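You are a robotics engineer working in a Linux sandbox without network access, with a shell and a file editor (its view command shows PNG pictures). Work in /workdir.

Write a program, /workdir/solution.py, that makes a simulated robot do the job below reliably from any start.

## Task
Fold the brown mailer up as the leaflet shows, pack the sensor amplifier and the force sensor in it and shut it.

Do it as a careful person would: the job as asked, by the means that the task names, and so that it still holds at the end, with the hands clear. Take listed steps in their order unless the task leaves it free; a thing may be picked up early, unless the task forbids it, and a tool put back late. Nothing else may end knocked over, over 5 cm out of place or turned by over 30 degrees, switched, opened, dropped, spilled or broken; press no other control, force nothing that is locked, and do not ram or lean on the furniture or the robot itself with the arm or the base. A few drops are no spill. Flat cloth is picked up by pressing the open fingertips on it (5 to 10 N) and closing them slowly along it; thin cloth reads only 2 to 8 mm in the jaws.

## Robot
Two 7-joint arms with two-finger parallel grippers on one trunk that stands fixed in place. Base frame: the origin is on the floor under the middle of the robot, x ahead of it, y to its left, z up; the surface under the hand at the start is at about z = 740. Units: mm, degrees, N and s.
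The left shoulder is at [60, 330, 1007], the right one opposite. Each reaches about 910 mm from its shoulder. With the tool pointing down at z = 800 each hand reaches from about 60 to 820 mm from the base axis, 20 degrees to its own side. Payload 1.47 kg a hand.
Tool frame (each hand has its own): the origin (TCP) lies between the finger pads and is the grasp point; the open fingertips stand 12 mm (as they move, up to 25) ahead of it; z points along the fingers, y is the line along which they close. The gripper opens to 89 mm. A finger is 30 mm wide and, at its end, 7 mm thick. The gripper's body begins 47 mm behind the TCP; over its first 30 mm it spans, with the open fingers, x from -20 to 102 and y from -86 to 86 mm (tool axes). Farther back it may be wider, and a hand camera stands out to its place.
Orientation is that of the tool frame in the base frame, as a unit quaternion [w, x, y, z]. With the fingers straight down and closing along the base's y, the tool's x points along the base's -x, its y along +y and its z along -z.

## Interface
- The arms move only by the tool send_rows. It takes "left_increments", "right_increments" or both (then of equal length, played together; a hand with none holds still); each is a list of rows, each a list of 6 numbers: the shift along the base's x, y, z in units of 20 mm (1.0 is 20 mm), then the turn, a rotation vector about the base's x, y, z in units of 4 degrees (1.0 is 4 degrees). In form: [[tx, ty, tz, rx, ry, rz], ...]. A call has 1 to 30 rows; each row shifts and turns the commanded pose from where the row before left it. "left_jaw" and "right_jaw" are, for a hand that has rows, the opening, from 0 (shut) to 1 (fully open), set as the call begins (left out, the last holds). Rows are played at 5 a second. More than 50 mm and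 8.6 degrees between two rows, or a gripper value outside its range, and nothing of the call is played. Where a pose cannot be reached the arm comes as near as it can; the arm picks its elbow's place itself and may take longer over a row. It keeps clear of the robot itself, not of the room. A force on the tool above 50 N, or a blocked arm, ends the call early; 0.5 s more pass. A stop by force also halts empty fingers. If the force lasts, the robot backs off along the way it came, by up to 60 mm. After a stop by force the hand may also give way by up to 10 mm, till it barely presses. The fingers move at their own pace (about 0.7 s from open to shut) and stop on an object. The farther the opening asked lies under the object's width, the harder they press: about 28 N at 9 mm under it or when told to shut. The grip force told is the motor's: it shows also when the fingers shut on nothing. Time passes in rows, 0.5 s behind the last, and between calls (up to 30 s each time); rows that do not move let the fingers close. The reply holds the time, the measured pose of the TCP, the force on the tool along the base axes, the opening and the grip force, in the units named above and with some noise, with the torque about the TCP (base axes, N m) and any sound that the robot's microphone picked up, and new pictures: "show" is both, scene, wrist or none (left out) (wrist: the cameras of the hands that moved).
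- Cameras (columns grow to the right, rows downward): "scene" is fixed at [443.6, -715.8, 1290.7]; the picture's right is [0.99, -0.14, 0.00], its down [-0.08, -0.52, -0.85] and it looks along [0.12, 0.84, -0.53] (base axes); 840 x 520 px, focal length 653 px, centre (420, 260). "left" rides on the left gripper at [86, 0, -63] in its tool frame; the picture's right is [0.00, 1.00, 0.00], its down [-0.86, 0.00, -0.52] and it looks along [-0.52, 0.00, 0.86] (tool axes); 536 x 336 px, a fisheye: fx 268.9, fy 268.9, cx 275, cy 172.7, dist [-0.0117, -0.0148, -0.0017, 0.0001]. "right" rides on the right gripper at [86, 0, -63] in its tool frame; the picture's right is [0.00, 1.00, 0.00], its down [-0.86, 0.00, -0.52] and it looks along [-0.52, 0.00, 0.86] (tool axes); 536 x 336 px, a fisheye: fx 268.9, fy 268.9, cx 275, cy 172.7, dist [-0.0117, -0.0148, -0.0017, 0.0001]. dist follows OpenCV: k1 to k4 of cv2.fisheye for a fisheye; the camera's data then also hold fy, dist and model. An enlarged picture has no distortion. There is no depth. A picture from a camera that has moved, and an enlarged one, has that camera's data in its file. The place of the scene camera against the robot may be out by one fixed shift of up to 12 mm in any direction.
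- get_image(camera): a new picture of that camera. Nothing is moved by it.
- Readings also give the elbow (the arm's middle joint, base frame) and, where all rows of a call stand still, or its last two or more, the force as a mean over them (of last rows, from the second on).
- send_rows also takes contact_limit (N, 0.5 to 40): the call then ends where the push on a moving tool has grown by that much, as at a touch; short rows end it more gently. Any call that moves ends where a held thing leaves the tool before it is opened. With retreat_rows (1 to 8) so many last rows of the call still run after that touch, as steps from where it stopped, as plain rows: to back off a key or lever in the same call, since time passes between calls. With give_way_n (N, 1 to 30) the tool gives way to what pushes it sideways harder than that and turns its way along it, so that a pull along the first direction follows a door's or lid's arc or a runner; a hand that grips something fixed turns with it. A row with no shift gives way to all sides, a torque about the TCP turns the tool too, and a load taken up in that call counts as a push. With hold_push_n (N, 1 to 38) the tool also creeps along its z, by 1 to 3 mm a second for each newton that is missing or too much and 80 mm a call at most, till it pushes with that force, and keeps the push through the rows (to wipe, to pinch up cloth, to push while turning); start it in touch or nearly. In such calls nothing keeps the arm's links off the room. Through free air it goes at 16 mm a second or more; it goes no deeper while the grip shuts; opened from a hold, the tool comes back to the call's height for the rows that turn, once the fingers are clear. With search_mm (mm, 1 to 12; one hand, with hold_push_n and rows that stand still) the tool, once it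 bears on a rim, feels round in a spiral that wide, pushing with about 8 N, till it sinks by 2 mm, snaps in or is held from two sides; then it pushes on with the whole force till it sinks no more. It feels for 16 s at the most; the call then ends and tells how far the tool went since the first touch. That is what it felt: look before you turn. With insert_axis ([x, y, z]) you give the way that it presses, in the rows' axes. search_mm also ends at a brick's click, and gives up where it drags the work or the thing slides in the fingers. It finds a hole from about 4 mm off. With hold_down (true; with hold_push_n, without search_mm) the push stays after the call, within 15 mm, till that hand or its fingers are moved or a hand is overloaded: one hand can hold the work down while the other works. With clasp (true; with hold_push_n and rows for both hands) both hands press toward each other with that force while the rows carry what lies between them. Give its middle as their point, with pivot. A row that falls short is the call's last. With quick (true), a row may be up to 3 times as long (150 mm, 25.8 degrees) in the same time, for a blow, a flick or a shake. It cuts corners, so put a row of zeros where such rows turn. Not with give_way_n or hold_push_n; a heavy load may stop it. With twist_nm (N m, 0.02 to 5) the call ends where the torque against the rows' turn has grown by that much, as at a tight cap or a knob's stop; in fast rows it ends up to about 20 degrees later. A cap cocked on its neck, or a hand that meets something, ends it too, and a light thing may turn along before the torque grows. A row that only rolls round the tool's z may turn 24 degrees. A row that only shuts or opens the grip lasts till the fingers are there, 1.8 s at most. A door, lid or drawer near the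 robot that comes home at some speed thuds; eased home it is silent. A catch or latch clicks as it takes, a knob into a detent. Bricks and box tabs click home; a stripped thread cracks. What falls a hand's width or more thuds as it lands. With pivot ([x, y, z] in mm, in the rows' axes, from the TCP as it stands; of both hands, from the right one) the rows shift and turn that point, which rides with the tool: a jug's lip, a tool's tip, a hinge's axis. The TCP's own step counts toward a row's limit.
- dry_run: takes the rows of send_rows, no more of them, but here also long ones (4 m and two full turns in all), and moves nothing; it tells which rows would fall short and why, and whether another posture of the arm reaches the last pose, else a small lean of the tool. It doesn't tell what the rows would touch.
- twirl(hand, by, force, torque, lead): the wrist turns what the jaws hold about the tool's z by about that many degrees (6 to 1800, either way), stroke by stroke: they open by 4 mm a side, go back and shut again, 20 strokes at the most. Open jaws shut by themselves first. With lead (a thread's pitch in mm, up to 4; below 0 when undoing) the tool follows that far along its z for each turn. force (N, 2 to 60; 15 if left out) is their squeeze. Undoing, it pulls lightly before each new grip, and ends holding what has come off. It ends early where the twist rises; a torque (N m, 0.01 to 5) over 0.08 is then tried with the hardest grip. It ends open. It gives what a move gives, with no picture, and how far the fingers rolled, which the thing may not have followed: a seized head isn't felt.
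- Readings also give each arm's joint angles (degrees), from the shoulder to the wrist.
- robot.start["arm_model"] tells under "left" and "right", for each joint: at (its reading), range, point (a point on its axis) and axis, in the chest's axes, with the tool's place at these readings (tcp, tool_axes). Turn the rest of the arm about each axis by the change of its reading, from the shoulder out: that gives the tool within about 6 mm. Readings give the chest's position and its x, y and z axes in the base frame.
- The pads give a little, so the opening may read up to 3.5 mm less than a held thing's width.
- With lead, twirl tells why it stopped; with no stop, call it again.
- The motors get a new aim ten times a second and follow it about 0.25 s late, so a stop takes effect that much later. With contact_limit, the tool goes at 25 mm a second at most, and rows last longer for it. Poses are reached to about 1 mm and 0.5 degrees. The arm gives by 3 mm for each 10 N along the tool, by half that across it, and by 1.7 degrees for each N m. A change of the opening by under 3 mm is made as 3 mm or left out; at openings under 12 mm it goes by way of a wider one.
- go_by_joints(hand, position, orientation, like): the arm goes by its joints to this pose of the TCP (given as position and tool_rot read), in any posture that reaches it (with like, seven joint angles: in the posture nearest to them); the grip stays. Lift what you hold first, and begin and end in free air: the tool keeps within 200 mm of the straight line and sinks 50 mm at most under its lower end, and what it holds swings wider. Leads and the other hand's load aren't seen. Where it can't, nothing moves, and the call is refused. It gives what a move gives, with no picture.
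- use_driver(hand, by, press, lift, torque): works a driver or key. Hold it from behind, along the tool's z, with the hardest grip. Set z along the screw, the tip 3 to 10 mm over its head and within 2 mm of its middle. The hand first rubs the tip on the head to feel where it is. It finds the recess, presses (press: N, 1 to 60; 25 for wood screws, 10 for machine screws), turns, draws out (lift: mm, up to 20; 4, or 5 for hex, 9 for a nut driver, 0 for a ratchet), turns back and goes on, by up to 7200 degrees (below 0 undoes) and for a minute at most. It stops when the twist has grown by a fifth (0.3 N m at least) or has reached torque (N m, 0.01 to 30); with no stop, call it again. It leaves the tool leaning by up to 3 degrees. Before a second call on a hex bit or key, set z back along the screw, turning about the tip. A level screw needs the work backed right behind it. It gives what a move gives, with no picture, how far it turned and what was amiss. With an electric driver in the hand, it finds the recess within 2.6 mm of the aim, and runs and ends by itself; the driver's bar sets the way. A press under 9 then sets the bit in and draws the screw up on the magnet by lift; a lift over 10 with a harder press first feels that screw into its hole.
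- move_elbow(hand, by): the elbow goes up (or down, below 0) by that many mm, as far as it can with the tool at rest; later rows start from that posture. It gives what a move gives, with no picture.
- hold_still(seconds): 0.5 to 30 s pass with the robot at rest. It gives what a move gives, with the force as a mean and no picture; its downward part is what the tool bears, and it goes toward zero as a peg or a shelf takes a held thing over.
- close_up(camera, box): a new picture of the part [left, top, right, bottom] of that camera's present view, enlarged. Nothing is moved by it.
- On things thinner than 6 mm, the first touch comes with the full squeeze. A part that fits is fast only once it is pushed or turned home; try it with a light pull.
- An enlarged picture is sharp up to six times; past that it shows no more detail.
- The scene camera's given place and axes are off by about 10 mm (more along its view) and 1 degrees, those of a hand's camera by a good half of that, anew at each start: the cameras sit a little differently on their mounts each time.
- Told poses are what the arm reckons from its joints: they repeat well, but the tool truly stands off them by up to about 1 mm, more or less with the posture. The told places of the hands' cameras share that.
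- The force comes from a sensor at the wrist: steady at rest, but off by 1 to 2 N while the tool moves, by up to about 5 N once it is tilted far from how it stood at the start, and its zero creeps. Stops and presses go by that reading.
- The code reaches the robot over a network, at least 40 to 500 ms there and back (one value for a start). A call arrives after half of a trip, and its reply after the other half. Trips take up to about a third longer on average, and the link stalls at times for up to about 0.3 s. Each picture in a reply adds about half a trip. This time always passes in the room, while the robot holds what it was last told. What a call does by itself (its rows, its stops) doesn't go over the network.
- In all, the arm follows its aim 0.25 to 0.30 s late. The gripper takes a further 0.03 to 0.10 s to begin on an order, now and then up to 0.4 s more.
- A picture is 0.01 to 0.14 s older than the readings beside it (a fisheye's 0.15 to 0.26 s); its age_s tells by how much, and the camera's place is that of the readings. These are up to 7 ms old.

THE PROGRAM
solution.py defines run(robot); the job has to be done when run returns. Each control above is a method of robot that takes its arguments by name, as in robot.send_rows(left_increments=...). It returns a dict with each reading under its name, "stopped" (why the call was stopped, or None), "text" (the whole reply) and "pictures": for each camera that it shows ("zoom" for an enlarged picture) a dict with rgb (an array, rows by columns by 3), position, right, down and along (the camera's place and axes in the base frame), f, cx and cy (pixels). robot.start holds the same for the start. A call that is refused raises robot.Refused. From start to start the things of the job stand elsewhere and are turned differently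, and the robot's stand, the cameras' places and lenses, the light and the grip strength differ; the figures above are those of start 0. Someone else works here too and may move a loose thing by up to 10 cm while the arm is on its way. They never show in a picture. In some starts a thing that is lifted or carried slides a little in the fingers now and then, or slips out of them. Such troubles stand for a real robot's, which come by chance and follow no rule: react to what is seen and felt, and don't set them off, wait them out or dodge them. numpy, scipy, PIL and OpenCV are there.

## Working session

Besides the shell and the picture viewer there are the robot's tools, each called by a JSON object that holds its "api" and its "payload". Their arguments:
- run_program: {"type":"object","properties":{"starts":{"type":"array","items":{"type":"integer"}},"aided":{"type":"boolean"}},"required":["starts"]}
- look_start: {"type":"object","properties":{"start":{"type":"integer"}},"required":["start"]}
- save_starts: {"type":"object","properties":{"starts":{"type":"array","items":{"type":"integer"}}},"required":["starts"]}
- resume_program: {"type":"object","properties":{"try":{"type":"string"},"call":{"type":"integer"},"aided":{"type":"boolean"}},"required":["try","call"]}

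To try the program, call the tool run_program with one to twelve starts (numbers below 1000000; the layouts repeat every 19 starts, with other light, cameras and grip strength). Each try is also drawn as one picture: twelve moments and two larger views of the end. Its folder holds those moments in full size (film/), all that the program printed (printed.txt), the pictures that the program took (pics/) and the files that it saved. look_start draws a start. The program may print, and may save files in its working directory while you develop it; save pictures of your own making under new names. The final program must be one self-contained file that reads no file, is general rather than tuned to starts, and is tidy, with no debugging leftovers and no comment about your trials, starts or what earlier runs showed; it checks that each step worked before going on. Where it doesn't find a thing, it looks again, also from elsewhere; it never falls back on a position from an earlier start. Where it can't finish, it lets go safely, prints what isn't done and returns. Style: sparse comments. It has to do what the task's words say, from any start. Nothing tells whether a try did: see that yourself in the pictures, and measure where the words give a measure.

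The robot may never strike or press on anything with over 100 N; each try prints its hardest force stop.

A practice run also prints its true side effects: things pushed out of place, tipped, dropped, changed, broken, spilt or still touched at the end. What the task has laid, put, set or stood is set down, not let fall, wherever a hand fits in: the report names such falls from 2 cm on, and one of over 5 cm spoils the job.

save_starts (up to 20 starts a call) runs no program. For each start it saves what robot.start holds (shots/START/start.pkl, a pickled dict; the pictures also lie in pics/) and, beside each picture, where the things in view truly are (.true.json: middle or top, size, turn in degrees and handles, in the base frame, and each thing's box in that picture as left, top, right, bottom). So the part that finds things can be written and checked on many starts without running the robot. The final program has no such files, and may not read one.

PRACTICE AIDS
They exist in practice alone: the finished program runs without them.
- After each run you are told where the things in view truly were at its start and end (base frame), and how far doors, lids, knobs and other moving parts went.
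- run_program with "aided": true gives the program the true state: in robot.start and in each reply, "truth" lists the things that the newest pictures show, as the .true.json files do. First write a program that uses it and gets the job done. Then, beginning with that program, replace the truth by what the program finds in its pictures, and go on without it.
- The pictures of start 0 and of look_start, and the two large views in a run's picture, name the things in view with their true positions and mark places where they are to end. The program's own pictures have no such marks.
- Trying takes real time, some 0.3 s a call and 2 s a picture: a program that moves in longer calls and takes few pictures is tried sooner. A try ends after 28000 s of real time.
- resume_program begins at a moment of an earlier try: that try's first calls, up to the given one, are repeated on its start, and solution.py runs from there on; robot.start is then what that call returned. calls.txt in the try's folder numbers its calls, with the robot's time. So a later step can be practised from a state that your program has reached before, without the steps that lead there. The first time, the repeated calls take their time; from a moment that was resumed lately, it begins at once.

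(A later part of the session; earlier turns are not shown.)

```bash
cd /workdir && cat core.py job.py
```

```text
"""Fold the brown mailer, pack the amplifier and the force sensor in it, and shut it."""
from contextlib import suppress

import cv2
import numpy as np
from scipy import ndimage
from scipy.spatial.transform import Rotation

LEFT, RIGHT = "left", "right"
SIDE = {LEFT: 1, RIGHT: -1}
OTHER = {LEFT: RIGHT, RIGHT: LEFT}
FINGERS_DOWN = np.diag([-1.0, 1.0, -1.0])
UP = np.array([0.0, 0.0, 1.0])
FULL = 89.0
PLATE = 6.5
CARD = 1.9
TABLE = 740.0
POSTURE = [15, -10, -5, 120, 0, 70, -75]
LENS, SIGHT = np.array([86.0, 0.0, -63.0]), np.array([-0.358, 0.0, 0.934])


class Unfinished(Exception):
    pass


class Blocked(Unfinished):
    pass


def sin(deg):
    return np.sin(np.radians(deg))


def cos(deg):
    return np.cos(np.radians(deg))


def turn(vector_deg):
    return Rotation.from_rotvec(vector_deg, degrees=True).as_matrix()


def turn_between(a, b):
    return Rotation.from_matrix(b @ a.T).as_rotvec(degrees=True)


def about_z(deg):
    return turn([0, 0, deg])


def tip_ahead(width):
    """How far the fingertips stand ahead of the TCP at this opening."""
    return np.sqrt(55.0 ** 2 - (width / 2 - 9) ** 2) - 29.8


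def tip_reach(rot, direction, width=0.0):
    """How far the fingertips stand out from their middle in that direction."""
    x, y, z = rot.T @ direction
    return 12 * abs(x) + (width / 2 + PLATE) * abs(y) + 4 * (np.hypot(x, z) - z)


def attitude(yaw, lean=0.0, toward=0.0):
    """Fingers down, rolled by yaw, the wrist leaning toward a compass direction."""
    return turn([-lean * sin(toward), lean * cos(toward), 0]) @ about_z(yaw) @ FINGERS_DOWN


def split_attitude(hand, rot):
    """Yaw (within the wrist's range), lean and its direction; the inverse of attitude."""
    up = -rot[:, 2]
    lean, toward = np.degrees(np.arccos(np.clip(up[2], -1, 1))), np.degrees(np.arctan2(up[1], up[0]))
    flat = rot.T @ attitude(0, lean, toward)
    yaw = np.degrees(np.arctan2(flat[1, 0], flat[0, 0]))
    return SIDE[hand] * ((SIDE[hand] * yaw + 70) % 360 - 70), lean, toward


def blend(hand, a, b, t):
    (ya, la, ta), (yb, lb, tb) = split_attitude(hand, a[1]), split_attitude(hand, b[1])
    lean = (1 - t) * la * np.array([cos(ta), sin(ta)]) + t * lb * np.array([cos(tb), sin(tb)])
    rot = attitude(ya + t * (yb - ya), np.hypot(*lean), np.degrees(np.arctan2(lean[1], lean[0])))
    tip = (1 - t) * (a[0] + 24 * a[1][:, 2]) + t * (b[0] + 24 * b[1][:, 2])
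    return tip - 24 * rot[:, 2], rot


def raised(pose, by):
    return pose[0] + by * UP, pose[1]


def spare_reach(hand, pose):
    """How much farther the arm could stretch at this pose."""
    along = pose[1][:, 2]
    wrist = pose[0] - 247 * along - [60, 330 * SIDE[hand], 1007]
    return 640 - np.hypot(wrist @ along, np.linalg.norm(np.cross(wrist, along)) - 76)


def increments(poses):
    return np.array([np.r_[(b[0] - a[0]) / 20, turn_between(a[1], b[1]) / 4] for a, b in zip(poses, poses[1:])])


class Arms:
    """Turns poses (TCP position, rotation matrix) into rows and keeps track of the commanded poses."""

    def __init__(self, robot):
        self.robot = robot
        self.reading = dict(robot.start)
        self.aim = {hand: self.pose(hand) for hand in SIDE}
        self.clicks = 0

    def note(self, reply):
        self.reading.update(reply)
        self.clicks += any("heard" in line and "click" in line for line in reply["text"].splitlines())

    def pose(self, hand):
        w, x, y, z = self.reading[hand + "_tool_rot"]
        return np.array(self.reading[hand + "_position"], float), Rotation.from_quat([x, y, z, w]).as_matrix()

    def force(self, hand):
        return np.array(self.reading[hand + "_ft_force"], float)

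    def width(self, hand):
        return self.reading[hand + "_gripper_width"]

    def shifted(self, hand, by):
        return self.aim[hand][0] + by, self.aim[hand][1]

    def subdivide(self, paths, step):
        poses = {hand: [self.aim[hand]] for hand in paths}
        for i in range(max(map(len, paths.values()))):
            ends = {hand: (poses[hand][-1], path[min(i, len(path) - 1)]) for hand, path in paths.items()}
            count = 1
            while True:
                legs = {hand: [a] + [blend(hand, a, b, k / count) for k in range(1, count)] + [b] for hand, (a, b) in ends.items()}
                rows = np.vstack([increments(leg) for leg in legs.values()])
                size = (np.linalg.norm(rows.reshape(-1, 2, 3), axis=2) / [step / 20, 2.1]).max()
                if size <= 1.001:
                    break
                count = max(count + 1, int(count * size))
            for hand, leg in legs.items():
                poses[hand] += leg[1:]
        return {hand: path[1:] for hand, path in poses.items()}

    def move(self, paths, jaws=None, step=40.0, **options):
        """Plays the paths of one or both hands together; tells whether they ran to their end."""
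        jaws = jaws or {}
        paths = {hand: path if isinstance(path, list) else [path] for hand, path in paths.items()}
        for hand in jaws:
            paths.setdefault(hand, [self.aim[hand]])
        options.update({hand + "_jaw": min(1.0, width / FULL) for hand, width in jaws.items()})
        restarts = 0
        while any(paths.values()):
            paths = self.subdivide(paths, step)
            batch = {hand: path[:30] for hand, path in paths.items()}
            rows = {hand + "_increments": increments([self.aim[hand]] + part).tolist() for hand, part in batch.items()}
            self.note(self.robot.send_rows(**rows, **options))
            stopped, pushing = self.reading["stopped"], "hold_push_n" in options
            if stopped:
                self.aim.update({hand: self.pose(hand) for hand in batch})
                if "as was asked" in stopped:
                    return False
                # Open fingers that were merely pushed apart also count as having let something go.
                if "left the tool" not in stopped or restarts == 3:
                    raise Blocked("a hand ran into something")
                restarts += 1
                misses = sum(np.linalg.norm([pose[0] - self.aim[hand][0] for pose in part], axis=1) for hand, part in batch.items())
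                paths = {hand: path[int(np.argmin(misses)):] for hand, path in paths.items()}
            elif all([self.settle(hand, part[-1], pushing) for hand, part in batch.items()]):
                paths = {hand: path[30:] for hand, path in paths.items()}
            elif restarts >= 2:
                return False
            else:
                restarts += 1
                paths = {hand: path[len(batch[hand]) - 1:] for hand, path in paths.items()}
        return True

    def settle(self, hand, goal, pushing):
        """Works out the commanded pose after a call; tells whether the hand got to its goal."""
        position, rot = self.pose(hand)
        miss, twist = position - goal[0], turn_between(goal[1], rot)
        give = self.force(hand) * [0.15, 0.15, 0.3]
        if pushing:
            self.aim[hand] = position - give, goal[1]
        elif hand + " hand out of reach" in self.reading["text"] or np.linalg.norm(miss - give) > 12 or np.linalg.norm(twist) > 8:
            self.aim[hand] = position, rot
            return np.linalg.norm(miss) < 2 and np.linalg.norm(twist) < 2
        elif np.linalg.norm(self.force(hand)) < 1.5:
            self.aim[hand] = goal[0] + 0.5 * miss, turn(0.5 * twist) @ goal[1]
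        else:
            self.aim[hand] = goal
        return True

    def go_by_joints(self, hand, pose):
        """Goes there in the usual posture, whichever way the wrist was wound."""
        x, y, z, w = Rotation.from_matrix(pose[1]).as_quat()
        try:
            self.note(self.robot.go_by_joints(hand=hand, position=list(pose[0]), orientation=[w, x, y, z], like=POSTURE))
        except self.robot.Refused:
            self.move({hand: pose})
        else:
            self.aim[hand] = self.pose(hand)

    def wait(self, seconds):
        for done in np.arange(0, seconds, 30):
            self.note(self.robot.hold_still(seconds=float(min(30, seconds - done))))

    def grip(self, hand, width):
        self.move({}, {hand: width})

    def press(self, hand, force, path=None, along=(0, 0, -1), rows=5, **options):
        path = path or [self.aim[hand]] * rows
        return self.move({hand: path}, hold_push_n=force, insert_axis=[float(x) for x in along], **options)

    def let_up(self, hand):
        """Ends a press. Its aim lies some way under the surface, so the hand rises straight."""
        self.move({hand: self.shifted(hand, 26 * UP)}, step=20)
        self.aim[hand] = self.pose(hand)

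    def back_off(self, hand, by):
        return self.move({hand: self.shifted(hand, -by * self.aim[hand][1][:, 2])})

    def let_go(self):
        """Sets down what the hands carry, opens them and draws them back and up."""
        for hand in sorted(SIDE, key=lambda hand: -self.pose(hand)[0][2]):
            position, rot = self.aim[hand] = self.pose(hand)
            wide = self.width(hand) > 30
            with suppress(Blocked):
                if wide and self.reading[hand + "_grasp_force"] > 10:
                    self.move({hand: (np.r_[position[:2], TABLE + 20], rot)}, step=5, contact_limit=4)
                self.grip(hand, FULL if wide else self.width(hand) + 12)
            with suppress(Blocked):
                if self.aim[hand][0][2] < TABLE + 140:
                    self.back_off(hand, 70)
                    self.move({hand: self.shifted(hand, [0, 60 * SIDE[hand], 60])})



WORK = np.array([470.0, -55.0, 0.0])
BLANK = [panel[3] for panel in PANELS.values()]
HANDS_ROOM = strip(-135, 130, -310, 310)
TABLE_LOOKS = [(560, -35, 165, 0, 5, 0, 390), (670, -45, 200, 0, 5, 180, 330)]
SPARE_LOOKS = [(440, -45, 230, 0, 10, 0, 380), (600, -45, 330, 0, 0, 0, 350), (720, -45, 140, 0, 12, 180, 350)]


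class Job:
    def __init__(self, robot):
        self.arms, self.box = Arms(robot), Box()
        self.eyes = Eyes(self.arms)
        self.walls, self.packer, self.lid = (kind(self.arms, self.eyes, self.box) for kind in (Walls, Packer, Lid))
        self.items = Item("sensor amplifier", amplifiers, 42, 41, 55), Item("force sensor", force_sensors, 50, 25, 30)
        self.table = None

    def survey(self):
        """Finds the flat blank, the items and the bare table. The blank also shows how the cameras sit."""
        for attempt in range(4):
            views = [view for look in TABLE_LOOKS + SPARE_LOOKS[:attempt] for view in self.eyes.look_at_table(*look)]
            place = search_blank(views)
            x, y = np.clip(place[:2] + 50 * about_z(place[2])[:2, 0], (450, -130), (570, 80))
            views += self.eyes.look_at_table(x, y, 0, 90, 45, 90, 280) + self.eyes.look_at_table(x, y, 140, 180, 0, 0, 170)
            self.box.place, self.box.folds, share = fit_mailer(views, place, {}, mounts=list(self.eyes.mounts.values()))
            for item in self.items:
                item.spot = item.see(views)
                DEV.item(item)
            DEV.compare(self.box.place, {}, (), share, views)
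            if share > 0.5 and all(item.spot is not None for item in self.items):
                self.table = TableMap(views)
                # From here on the mailer is seen from the sides, as in these two pictures.
                for view in views[-4:-2]:
                    view.mount += view.pose_error
                return
        raise Unfinished("the blank and the two items were not all found")

    def packing_place(self):
        """Well on the table, and near its free right side, so that the left forearm has room too."""
        return np.array([np.clip(self.table.front_edge + 62, WORK[0], 510), np.clip(self.table.right_edge + 285, -115, WORK[1]), 0])

    def unwind(self):
        for hand in sorted(SIDE, key=lambda hand: SIDE[hand] * self.arms.aim[hand][0][1]):
            self.arms.go_by_joints(hand, (np.array([440, 270 * SIDE[hand], 1000.0]), attitude(90 * SIDE[hand])))

    def lay_out(self):
        """Slides the blank to where both hands reach it and clears the room around it."""
        for _ in range(10):
            self.unwind()
            self.survey()
            self.walls.travel({hand: raised(self.arms.aim[hand], 100) for hand in SIDE})
            table, place = self.table, self.box.place
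            in_place = np.all(np.abs(place - WORK) < (22, 22, 10))
            room = table.clearance([place if in_place else WORK, WORK, self.packing_place()], BLANK + [HANDS_ROOM])
            path = room if in_place else table.clearance(np.linspace(place, WORK, 12), BLANK)
            blank = table.clearance([place], BLANK)

            def hinders(item):
                cell = table.cell(item.spot)
                if in_place:
                    return room[cell] < item.room or self.packer.plan_grasp(item)[2] != PACKING_LEAN
                rides_along = blank[cell] < -8 and np.linalg.norm(item.spot[:2] - place[:2]) > 110 + item.radius
                return path[cell] < item.room and not rides_along

            in_way = list(filter(hinders, self.items))
            for item in in_way:
                apart = [np.linalg.norm(table.points[..., :2] - other.spot[:2], axis=2) > 120 for other in self.items if other is not item]
                self.packer.park(item, table, (path > item.room + 6) & apart[0], room < item.room + 6)
            if in_way:
                self.walls.travel({hand: raised(self.arms.aim[hand], 100) for hand in SIDE})
            elif in_place:
                return self.unwind()
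            else:
                self.walls.drag(WORK)
        raise Unfinished("the blank could not be brought within reach")

    def raise_walls(self):
        walls = self.walls
        for _ in range(3):
            if walls.raise_front(RIGHT) and walls.carry(RIGHT, WORK):
                break
            walls.travel({hand: raised(self.arms.aim[hand], 100) for hand in SIDE})
            self.lay_out()
        else:
            raise Unfinished("the front wall would not come up")
        walls.measure([LEFT], ("front",))
        walls.fold_until("back", 64, lambda: walls.swing(RIGHT), [LEFT], ("lid",))
        walls.fold_until("front", 76, lambda: walls.crease_front(RIGHT), [LEFT], ("back", "lid"))
        walls.pinch_front(RIGHT)
        walls.carry(RIGHT, self.packing_place())
        walls.measure([LEFT], ("back", "lid"))

    def fold_ears(self):
        walls = self.walls
        for hand in (LEFT, RIGHT):
            walls.pinch_front(OTHER[hand])
            walls.measure([hand], ("back", "lid"))
            walls.fold_until(hand + " back ear", 68, lambda: walls.fold_ear(hand, 1), [hand], ("back", "lid"))
            walls.fold_until(hand + " front ear", 68, lambda: walls.fold_ear(hand, -1), [hand], ("back", "lid"))

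    def roll_sides(self):
        walls = self.walls
        walls.fold_until("back", 79, lambda: walls.right_back_wall(RIGHT), [RIGHT], ("lid",))
        for hand in (RIGHT, LEFT):
            walls.pinch_front(OTHER[hand])
            walls.measure([hand], ("back", "lid"))
            walls.roll_side(hand)

    def pack(self):
        first, second = self.items
        self.packer.pack(first, 1)
        self.packer.pack(second, -np.sign(self.box.from_base([*first.spot[:2], 0])[1]))

    def fold_flaps(self):
        lid = self.lid
        lid.fold_until("left wing", 74, lambda: lid.fold_held_wing(LEFT), [LEFT], ("lid",), **HIGH_VIEW)
        lid.fold_until("tuck", 55, lambda: lid.fold_tuck(LEFT), [LEFT], ("lid",), **HIGH_VIEW)
        lid.fold_until("right wing", 74, lambda: lid.fold_free_wing(RIGHT), list(SIDE), ("lid",), **HIGH_VIEW)

    def shut(self):
        lid = self.lid
        lid.fold_until("lid", 70, lambda: lid.close(RIGHT), list(SIDE), **HIGH_VIEW)
        lid.fold_until("lid", 80, lambda: lid.press_shut(RIGHT), [RIGHT], **LOW_VIEW)


def run(robot):
    job = Job(robot)
    DEV.attach(robot, job)
    steps = [
        ("laying the blank out", job.lay_out),
        ("raising the front and back wall", job.raise_walls),
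        ("folding the ears in", job.fold_ears),
        ("rolling the side walls over", job.roll_sides),
        ("packing the amplifier and the force sensor", job.pack),
        ("folding the lid's wings and tuck", job.fold_flaps),
        ("shutting the lid", job.shut),
    ]
    steps = DEV.steps(steps)
    for index, (_, step) in enumerate(steps):
        try:
            step()
        except (Unfinished, robot.Refused) as reason:
            job.arms.let_go()
            print("Stopped because %s. Not done: %s." % (reason, "; ".join(name for name, _ in steps[index:])))
            return
    print("The mailer is folded, packed and shut.")
```

```bash
cd /workdir && cat fold.py
```

```text
FRONT, BACK, WALL = -46.0, 46.2, 57.3
EAR, SIDE_HINGE, OUTER, TOP = 78.3, 80.6, 58.2, 4.8
FRONT_ANGLE = 87


class Box:
    """The mailer's place and folds. Its frame: u toward the lid, v to the left, z up from the table.

    Points and attitudes are given as for the left hand and are mirrored for the right one.
    """

    def __init__(self):
        self.place, self.folds = np.zeros(3), {}

    def to_base(self, point):
        return about_z(self.place[2]) @ np.array(point, float) + [self.place[0], self.place[1], TABLE]

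    def from_base(self, point):
        return about_z(-self.place[2]) @ (np.array(point, float) - [self.place[0], self.place[1], TABLE])

    def direction(self, hand, vector):
        return about_z(self.place[2]) @ np.multiply(vector, [1, SIDE[hand], 1])

    def tool(self, hand, position, rot):
        mirror = np.diag([1.0, SIDE[hand], 1.0])
        return self.to_base(mirror @ position), about_z(self.place[2]) @ mirror @ rot @ mirror

    def pose(self, hand, point, rot, width=0.0, finger=0):
        """Puts the middle of the fingertips at the point, or with finger=+-1 the end of that pad."""
        return self.tool(hand, np.array(point, float) - rot @ [0, finger * width / 2, tip_ahead(width)], rot)

    def touch(self, hand, point, normal, rot, width=0.0):
        """Puts the fingertips against the face that has this point and normal."""
        normal = np.array(normal, float)
        return self.pose(hand, point + normal * tip_reach(rot, -normal, width), rot, width)

    def view(self, hand, target=(0, 40, 20), lean=45, distance=270):
        return self.tool(hand, *view_pose(target, attitude(90, lean, 90), distance))


def front_point(angle, radius, v, out=0.0):
    return np.array([FRONT - radius * cos(angle) - out * sin(angle), v, CARD / 2 + radius * sin(angle) - out * cos(angle)])


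class Worker:
    def __init__(self, arms, eyes, box):
        self.arms, self.eyes, self.box = arms, eyes, box

    def travel(self, goals, jaws=None, height=150):
        """Up to a clear height, across, and down to the goals."""
        paths = {}
        for hand, (position, rot) in goals.items():
            start, start_rot = self.arms.aim[hand]
            level = max(TABLE + height, position[2])
            paths[hand] = [(np.r_[start[:2], max(level, start[2])], start_rot), (np.r_[position[:2], level], rot), (position, rot)]
        return self.arms.move(paths, jaws)

    def hold(self, hand, u, v, rot, force=20):
        goal = self.box.touch(hand, (u, v, CARD), UP, rot)
        self.travel({hand: raised(goal, 14)}, {hand: 0}, 60)
        self.arms.move({hand: raised(goal, 3)}, step=10)
        self.arms.press(hand, force, rows=4)
        # The arm gives sideways as it presses; take that pull off the card.
        eased = self.arms.shifted(hand, self.arms.force(hand) * [0.3, 0.3, 0])
        self.arms.press(hand, force, [eased] * 3, hold_down=True)

    def locate(self, views, free=()):
        """Takes the mailer's place and its free folds from the pictures, if the model fits them."""
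        box, ears = self.box, [name for name in free if name.endswith("ear")]
        free = [name for name in free if name not in ears]
        fits = [fit_mailer(views, box.place, box.folds, free, reaches=(12, 6, 3, 3))]
        if fits[0][2] < 0.72:
            fits.append(fit_mailer(views, search_place(views, box.place, box.folds), box.folds, free))
        place, folds, _ = max(fits, key=lambda fit: fit[2])
        searched = search_folds(views, place, folds, free)
        if any(abs(searched[name] - folds[name]) > 12 for name in free):
            fits.append(fit_mailer(views, place, searched, free))
            DEV.say('other folds', [(name, round(folds[name]), round(fits[-1][1][name])) for name in free], np.array([100 * fit[2] for fit in fits]))
        place, folds, share = max(fits, key=lambda fit: fit[2])
        folds.update({name: fold_by_cut_edge(views, place, folds, name) for name in ears})
        DEV.compare(place, folds, free + ears, share, views)
        if share > 0.5:
            box.place, box.folds = place, folds
        return share > 0.5

    def measure(self, hands, free=(), **view):
        """Looks at the mailer from the sides."""
        for shift in ((0, 0, 0), (-25, 0, 40), (0, 0, 90)):
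            poses = {hand: self.box.view(hand, **view) for hand in hands}
            self.travel({hand: (position + shift, rot) for hand, (position, rot) in poses.items()}, {hand: 0 for hand in hands}, 120)
            for hand in hands:
                if self.arms.width(hand) > 4:
                    self.arms.grip(hand, FULL)
                    self.arms.grip(hand, 0)
            views = self.eyes.look(hands)
            if self.locate(views, free):
                return views
        raise Unfinished("the mailer is not as it should be")

    def repeat(self, action, worked, failure, tries=3):
        for _ in range(tries):
            try:
                action()
            except Blocked:
                self.arms.let_go()
            if worked():
                return
        raise Unfinished(failure)

    def fold_until(self, name, least, fold, hands, free=(), **view):
        """Folds again until the pictures show that the panel stays at this angle or beyond."""

        def worked():
            self.measure(hands, (name, *free), **view)
            return self.box.folds[name] >= least

        self.repeat(fold, worked, "the %s panel would not stay folded" % name)

    def has_card(self, hand):
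        return 0.8 < self.arms.width(hand) < 4


class Walls(Worker):
    def drag(self, place):
        """Slides the flat blank with the open fingers.

        It follows about half of the stroke, and it turns only while it slides; hence the small circles.
        """
        arms, box = self.arms, self.box
        hand = LEFT if box.place[1] > -20 else RIGHT
        miss = place - box.place
        stroke = np.r_[miss[:2], 0] * min(1.8, 160 / np.linalg.norm(miss[:2]))
        twist = np.clip(2.2 * miss[2], -70, 70)
        start = box.to_base((0, 0, CARD + tip_ahead(80))) - stroke / 4
        circle = min(10, abs(twist) / 4)
        path = [(start + t * stroke + circle * np.array([cos(720 * t) - 1, sin(720 * t), 0]), attitude(45 * SIDE[hand] + (t - 0.5) * twist))
                for t in np.linspace(0, 1, 25)]
        self.travel({OTHER[hand]: (np.array([430, 330 * SIDE[OTHER[hand]], 950.0]), attitude(90 * SIDE[OTHER[hand]]))})
        self.travel({hand: raised(path[0], 15)}, {hand: 80})
        arms.move({hand: raised(path[0], 3)}, step=10)
        arms.press(hand, 6, rows=4)
        arms.press(hand, 6, [raised(pose, arms.aim[hand][0][2] - start[2]) for pose in path])
        arms.let_up(hand)
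        arms.move({hand: raised(arms.aim[hand], 120)})

    def pinch_pose(self, hand, v=40):
        return self.box.pose(hand, front_point(90, 30, v), attitude(90))

    def pad_pose(self, hand, u, height):
        return self.box.pose(hand, (u, 40, height), attitude(90, 3, 180), 40, 1)

    def feel_table(self, hand):
        """The told height at which the pad would meet the table, felt on the mailer's base."""
        on_card = self.pad_pose(hand, 0, CARD)
        self.travel({hand: raised(on_card, 10)}, {hand: 40}, 60)
        self.arms.move({hand: raised(on_card, 3)}, step=10)
        self.arms.press(hand, 3, rows=8)
        height = self.arms.pose(hand)[0][2] - on_card[0][2]
        self.arms.let_up(hand)
        DEV.say('table', height)
        return np.clip(height, -3, 3)

    def catch_front(self, hand, height, first, angles, then=()):
        """Presses one pad on the front wall's edge and takes it along an arc; tells whether it still bears on it."""
        arms, inward = self.arms, self.box.direction(hand, [1, 0, 0])
        start = self.pad_pose(hand, FRONT - WALL - 4, height)
        self.travel({hand: raised(start, 6)}, {hand: 40}, 20)
        arms.move({hand: start}, step=3)
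        arms.press(hand, 4, along=inward, rows=9)
        arc = [(WALL * (cos(first) - cos(angle)) + min(1.3, 0.07 * (angle - first)), WALL * (sin(angle) - sin(first))) for angle in angles]
        arms.move({hand: [arms.shifted(hand, along * inward + up * UP) for along, up in arc + list(then)]})
        arms.wait(1.5)
        DEV.show('up')
        return arms.force(hand) @ inward < -0.9

    def raise_front(self, hand):
        """Swings the front wall of the flat blank upright and pinches it; tells whether that worked."""
        arms, box, other = self.arms, self.box, OTHER[hand]
        expected = box.place
        self.travel({other: box.view(other, (-20, 90, 0))})
        table = self.feel_table(hand)
        self.travel({hand: box.view(hand, (-50, 40, 0))})
        self.hold(other, 25, -25, attitude(180, 35, 30), 28)
        held = self.locate(self.eyes.look([hand])) and np.abs(box.place - expected).max() < 10
        for height in table + np.array([0.3, 0.6, 0, 0.3, 1, -0.4]) if held else ():
            # A small first lift sets the crease, so that the edge stays off the table for the full swing.
            caught = self.catch_front(hand, height, 0, (11, 23))
            arms.move({hand: arms.shifted(hand, box.direction(hand, [-12, 0, 0]))})
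            if caught:
                self.catch_front(hand, height + 0.3, 5, (16, 28, 40, 52, 64, 76), [(50, 42)])
                arms.move({hand: box.pose(hand, front_point(85, 32, 40, 1), attitude(90), 26, 1)}, {hand: 26})
                arms.move({hand: self.pinch_pose(hand)}, {hand: 14})
                arms.grip(hand, 0)
                DEV.show('pinch', [hand])
                if self.has_card(hand):
                    box.folds["front"] = 90
                    break
                arms.move({hand: raised(arms.aim[hand], 40)})
                arms.move({hand: arms.shifted(hand, box.direction(hand, [-45, 0, 0]))})
        arms.let_up(other)
        arms.move({other: [box.pose(other, (40, 90, 50), attitude(180, 30, 60)), box.view(other)]})
        return self.has_card(hand)

    def swing(self, hand, angle=146, v=40):
        """Creases the back wall by swinging the base up over it while the lid is held down."""
        arms, other = self.arms, OTHER[hand]
        if not self.has_card(hand):
            raise Unfinished("the front wall has slipped out of the hand")

        def pose(a):
            lean = np.interp(a, [0, 90, 145], [0, 10, 20])
            span = BACK - FRONT - np.interp(a, [30, 70], [0, 0.7])
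            hinge = np.array([BACK - span * cos(a), v, CARD / 2 + span * sin(a)])
            return self.box.pose(hand, hinge + 30 * np.array([sin(lean), 0, cos(lean)]), attitude(90, lean, 0))

        self.hold(other, 172, 100, attitude(90, 42, 85))
        arms.move({hand: [pose(a) for a in np.linspace(8, angle, 16)]})
        arms.wait(12)
        DEV.show('swing')
        arms.move({hand: [pose(a) for a in np.linspace(angle, 90, 7)[1:]]})
        arms.let_up(other)
        arms.back_off(other, 90)
        arms.move({hand: [pose(a) for a in np.linspace(80, 0, 9)]})
        self.box.folds["back"] = 76

    def crease_front(self, hand, angle=145):
        arms, box, other = self.arms, self.box, OTHER[hand]

        def pose(a, v, radius=47):
            return box.pose(hand, front_point(a, radius, v, 1), attitude(90, np.interp(a, [90, 130], [0, 14]), 180), 20, 1)

        self.hold(other, 15, 125, attitude(90, 45, 90), 25)
        arms.move({hand: pose(90, 40, 30)}, {hand: 20})
        arms.move({hand: [pose(88, 40, 45), pose(88, -20, 45)]}, step=15)
        arms.move({hand: [pose(a, -20) for a in np.linspace(100, angle, 6)]}, step=15)
        arms.wait(12)
        DEV.show('front')
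        arms.move({hand: [pose(a, -20) for a in np.linspace(angle, 75, 8)[1:]]}, step=15)
        arms.move({hand: self.side_pinch(hand)}, {hand: 30}, step=15)
        arms.let_up(other)
        box.folds["front"] = FRONT_ANGLE

    def side_pinch(self, hand):
        return self.box.pose(hand, front_point(FRONT_ANGLE, 36, 38), turn([0, FRONT_ANGLE - 90, 0]) @ attitude(90, 34, 90))

    def carry(self, hand, place):
        """Moves the mailer by the pinched front wall; tells whether the hand still has it."""
        start = self.arms.aim[hand]
        held = self.box.from_base(start[0]), about_z(-self.box.place[2]) @ start[1]
        self.box.place = np.array(place, float)
        end = self.box.to_base(held[0]), about_z(place[2]) @ held[1]
        self.arms.move({hand: [raised(start, 2), raised(end, 2), end]}, step=15)
        return self.has_card(hand)

    def leave_front(self, hand):
        self.arms.grip(hand, 22)
        self.arms.move({hand: [raised(self.arms.aim[hand], 45), self.box.pose(hand, (-46, 160, 110), attitude(90, 30, 90))]})

    def unpinch(self, hand):
        if self.has_card(hand):
            self.leave_front(hand)

    def pinch_front(self, hand):
        """Makes sure that this hand holds the creased front wall, and the other one doesn't."""
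        arms = self.arms
        self.unpinch(OTHER[hand])
        if self.has_card(hand):
            return
        for attempt in range(4):
            if attempt:
                self.leave_front(hand)
                self.measure([hand], ("front", "back", "lid"))
            if np.linalg.norm(arms.aim[hand][0] - self.side_pinch(hand)[0]) > 8:
                self.travel({hand: raised(self.side_pinch(hand), 45)}, {hand: 30}, 100)
                arms.move({hand: self.side_pinch(hand)}, step=20)
            arms.grip(hand, 0)
            if self.has_card(hand):
                self.box.folds["front"] = FRONT_ANGLE
                return
        raise Unfinished("the front wall could not be gripped")

    def fold_ear(self, hand, end, angle=146):
        """Over-folds the front (end=-1) or the back (end=1) ear so that it stays along the side."""

        def pose(a, gap=0.0):
            along, normal = np.array([-end * sin(a), cos(a), 0]), np.array([end * cos(a), sin(a), 0])
            radius = np.interp(a, [0, 30, 60, 90, 145], [33, 31, 27, 30, 34])
            rot = about_z(end * np.interp(a, [0, 45, 145], [-15, 0, 6])) @ attitude(0, 56, 90)
            hinge = np.array([FRONT if end < 0 else BACK + np.interp(a, [90, 145], [1.5, 4]), EAR, np.interp(a, [60, 100], [14, 18])])
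            return self.box.touch(hand, hinge + radius * along + (CARD / 2 + gap) * normal, normal, rot)

        self.pinch_front(OTHER[hand])
        self.travel({hand: self.box.pose(hand, (end * 78, 140, 24), about_z(-15 * end) @ attitude(0, 56, 90))}, {hand: 0}, 24)
        self.arms.move({hand: [pose(0, 12)] + [pose(a) for a in np.linspace(0, angle, 11)]})
        self.arms.wait(3)
        self.arms.move({hand: [pose(a) for a in np.linspace(angle, 70, 5)[1:]] + [self.box.pose(hand, (end * 10, 140, 24), attitude(0, 56, 90))]})
        self.box.folds[hand + (" front ear" if end < 0 else " back ear")] = 83

    def right_back_wall(self, hand):
        """Pushes the back wall upright. While it leans back, its ear keeps the first side wall from going home."""
        path = [self.box.pose(hand, (u, v, 80), attitude(0, 56, 90)) for u, v in ((10, 175), (110, 175), (110, 85), (57, 85))]
        self.arms.move({hand: path[:3]}, {hand: 0})
        self.arms.move({hand: [path[3], path[2]]}, step=10)
        self.arms.move({hand: path[1::-1]})
        self.box.folds["back"] = 82

    def fork(self, hand, point, lean, width, finger=-1):
        """The fingers astride a side wall, pitched away from the lid."""
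        return self.box.pose(hand, point, turn([0, -10, 0]) @ attitude(0, lean, 90), width, finger)

    def curl_side(self, hand):
        """Gets under the flat side flap and leads its inner half over the ears."""
        arms, box, other = self.arms, self.box, OTHER[hand]
        steep = attitude(0, 48, 90)

        def chain(outer, inner, radius=36):
            top = np.array([0, SIDE_HINGE + OUTER * cos(outer) + TOP * cos((outer + inner) / 2), OUTER * sin(outer) + TOP * sin((outer + inner) / 2)])
            return top + radius * np.array([0, cos(inner), sin(inner)]), np.array([0, sin(inner), -cos(inner)])

        def lead(outer, inner, lean, width):
            point, normal = chain(outer, inner)
            return self.fork(hand, point + normal + [0, PLATE * abs(normal[1]), 0], lean, width)

        upright = arms.aim[other]
        pivot, tilt = box.to_base([0, -SIDE[hand] * SIDE_HINGE, 0]), turn(box.direction(hand, [12 * SIDE[hand], 0, 0]))
        self.travel({hand: box.pose(hand, (0, 225, 12), steep)}, {hand: 0}, 60)
        arms.move({other: (pivot + tilt @ (upright[0] - pivot), tilt @ upright[1])}, step=15)
        arms.move({hand: box.pose(hand, (0, 180, 12), steep)}, step=20)
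        arms.move({other: upright}, step=15)
        arms.move({hand: [box.touch(hand, *chain(outer, 1.8 * outer), steep) for outer in (20, 30, 40, 50)]})
        arms.move({hand: lead(50, 90, 45, 28)}, {hand: 28})
        arms.move({hand: lead(50, 90, 45, 56)}, {hand: 56})
        arms.move({hand: [lead(62, 112, 42, 56), lead(74, 135, 38, 56), lead(84, 158, 32, 56), self.fork(hand, (0, 38, 61), 25, 56)]}, step=20)

    def lever_side(self, hand, outer):
        """Takes a side wall that has sprung open between the fingers and stands it up again."""

        def pose(a, width=76):
            return self.fork(hand, (0, SIDE_HINGE + 38 * cos(a) + sin(a), 38 * sin(a) - cos(a)), np.interp(a, [45, 86], [45, 25]), width, 1)

        arc = [pose(a) for a in np.linspace(max(25, outer - 18), 86, 5)]
        self.travel({hand: (arc[0][0] - 55 * arc[0][1][:, 2], arc[0][1])}, {hand: 76}, 120)
        self.arms.move({hand: arc}, step=15)
        for width in (67, 58):
            self.arms.move({hand: pose(86, width)}, {hand: width})

    def pinch_side(self, hand):
        """Squeezes the inner wall against the ears and strokes it down, so that its tab enters the slot."""
        arms = self.arms

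        def pinch(z, rock=0, width=6):
            return self.box.pose(hand, (15 * sin(rock), 78, z), turn([0, -10 - rock, 0]) @ attitude(0), width)

        for v, z, lean, width in ((37, 46, 16, 50), (42, 30, 8, 43), (50, 18, 2, 33), (58, 13, 0, 24)):
            arms.move({hand: self.fork(hand, (0, v, z), lean, width)}, {hand: width}, step=10)
        arms.move({hand: pinch(14)}, {hand: 0})
        arms.wait(0.5)
        if 2.2 * CARD < arms.width(hand) < 6 * CARD:
            arms.grip(hand, 9)
            arms.move({hand: pinch(35, width=9)}, step=8)
            arms.grip(hand, 0)
            # Rocking lets the pads slip under a moderate force.
            stroke = [pinch(z, (0, 4, 8, 4)[z % 4]) for z in range(24, -1, -1)]
            arms.move({hand: stroke}, step=4, contact_limit=40)
            DEV.show('slid', [hand])
            # Take the load off first, or the hand would drop on the floor as it opens.
            arms.press(hand, 3, rows=4)
        arms.grip(hand, max(20, arms.width(hand) + 5))
        arms.move({hand: [self.fork(hand, (-3, 78.2, 72), 0, 20, 0), self.beside(hand)]})

    def beside(self, hand):
        return self.box.pose(hand, (-30, 130, 100), attitude(30, 15, 135))

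    def seat_tab(self, hand):
        """Presses on the inner wall's upper edge with the step on the finger's back till the tab clicks."""
        arms, clicks = self.arms, self.arms.clicks

        def pose(v, z):
            return self.box.pose(hand, (-3, v, z), turn([0, -10, 0]) @ attitude(0, 12, 270))

        self.unpinch(OTHER[hand])
        arms.move({hand: [self.beside(hand), pose(62, 72)]}, {hand: 0})
        arms.move({hand: [pose(62, 55), pose(68, 54)]}, step=8)
        for force in (14, 22, 30, 37):
            arms.press(hand, force, rows=5)
            DEV.show('seat', [hand])
            if arms.clicks > clicks:
                break
        arms.let_up(hand)
        arms.move({hand: [pose(66, 85), self.beside(hand)]})

    def roll_side(self, hand):
        """Rolls the side wall over the ears, until its tab has clicked into the slot."""
        arms, box, clicks = self.arms, self.box, self.arms.clicks
        chain = [hand + " " + name for name in ("outer", "top", "inner")]
        back_is_loose = OTHER[hand] + " outer" not in box.folds

        def advance():
            outer = box.folds.get(chain[0], 0)
            self.pinch_front(OTHER[hand])
            box.folds.update(dict.fromkeys(chain, 90))
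            if outer < 20:
                self.curl_side(hand)
                return self.pinch_side(hand)
            if back_is_loose:
                self.right_back_wall(hand)
            if outer > 78:
                return self.seat_tab(hand)
            self.lever_side(hand, outer)
            self.pinch_side(hand)

        def seated():
            if arms.clicks > clicks:
                box.folds.update(dict.fromkeys(["front", "back", hand + " front ear", hand + " back ear"], 88.5))
            self.measure([hand], (chain[0], "lid") if arms.clicks > clicks else (*chain, "back", "lid"))
            return arms.clicks > clicks and box.folds[chain[0]] > 78

        self.repeat(advance, seated, "the %s wall's tab would not click in" % hand, 10)
        box.folds.update(dict.fromkeys(chain, 90))
        self.unpinch(OTHER[hand])
```

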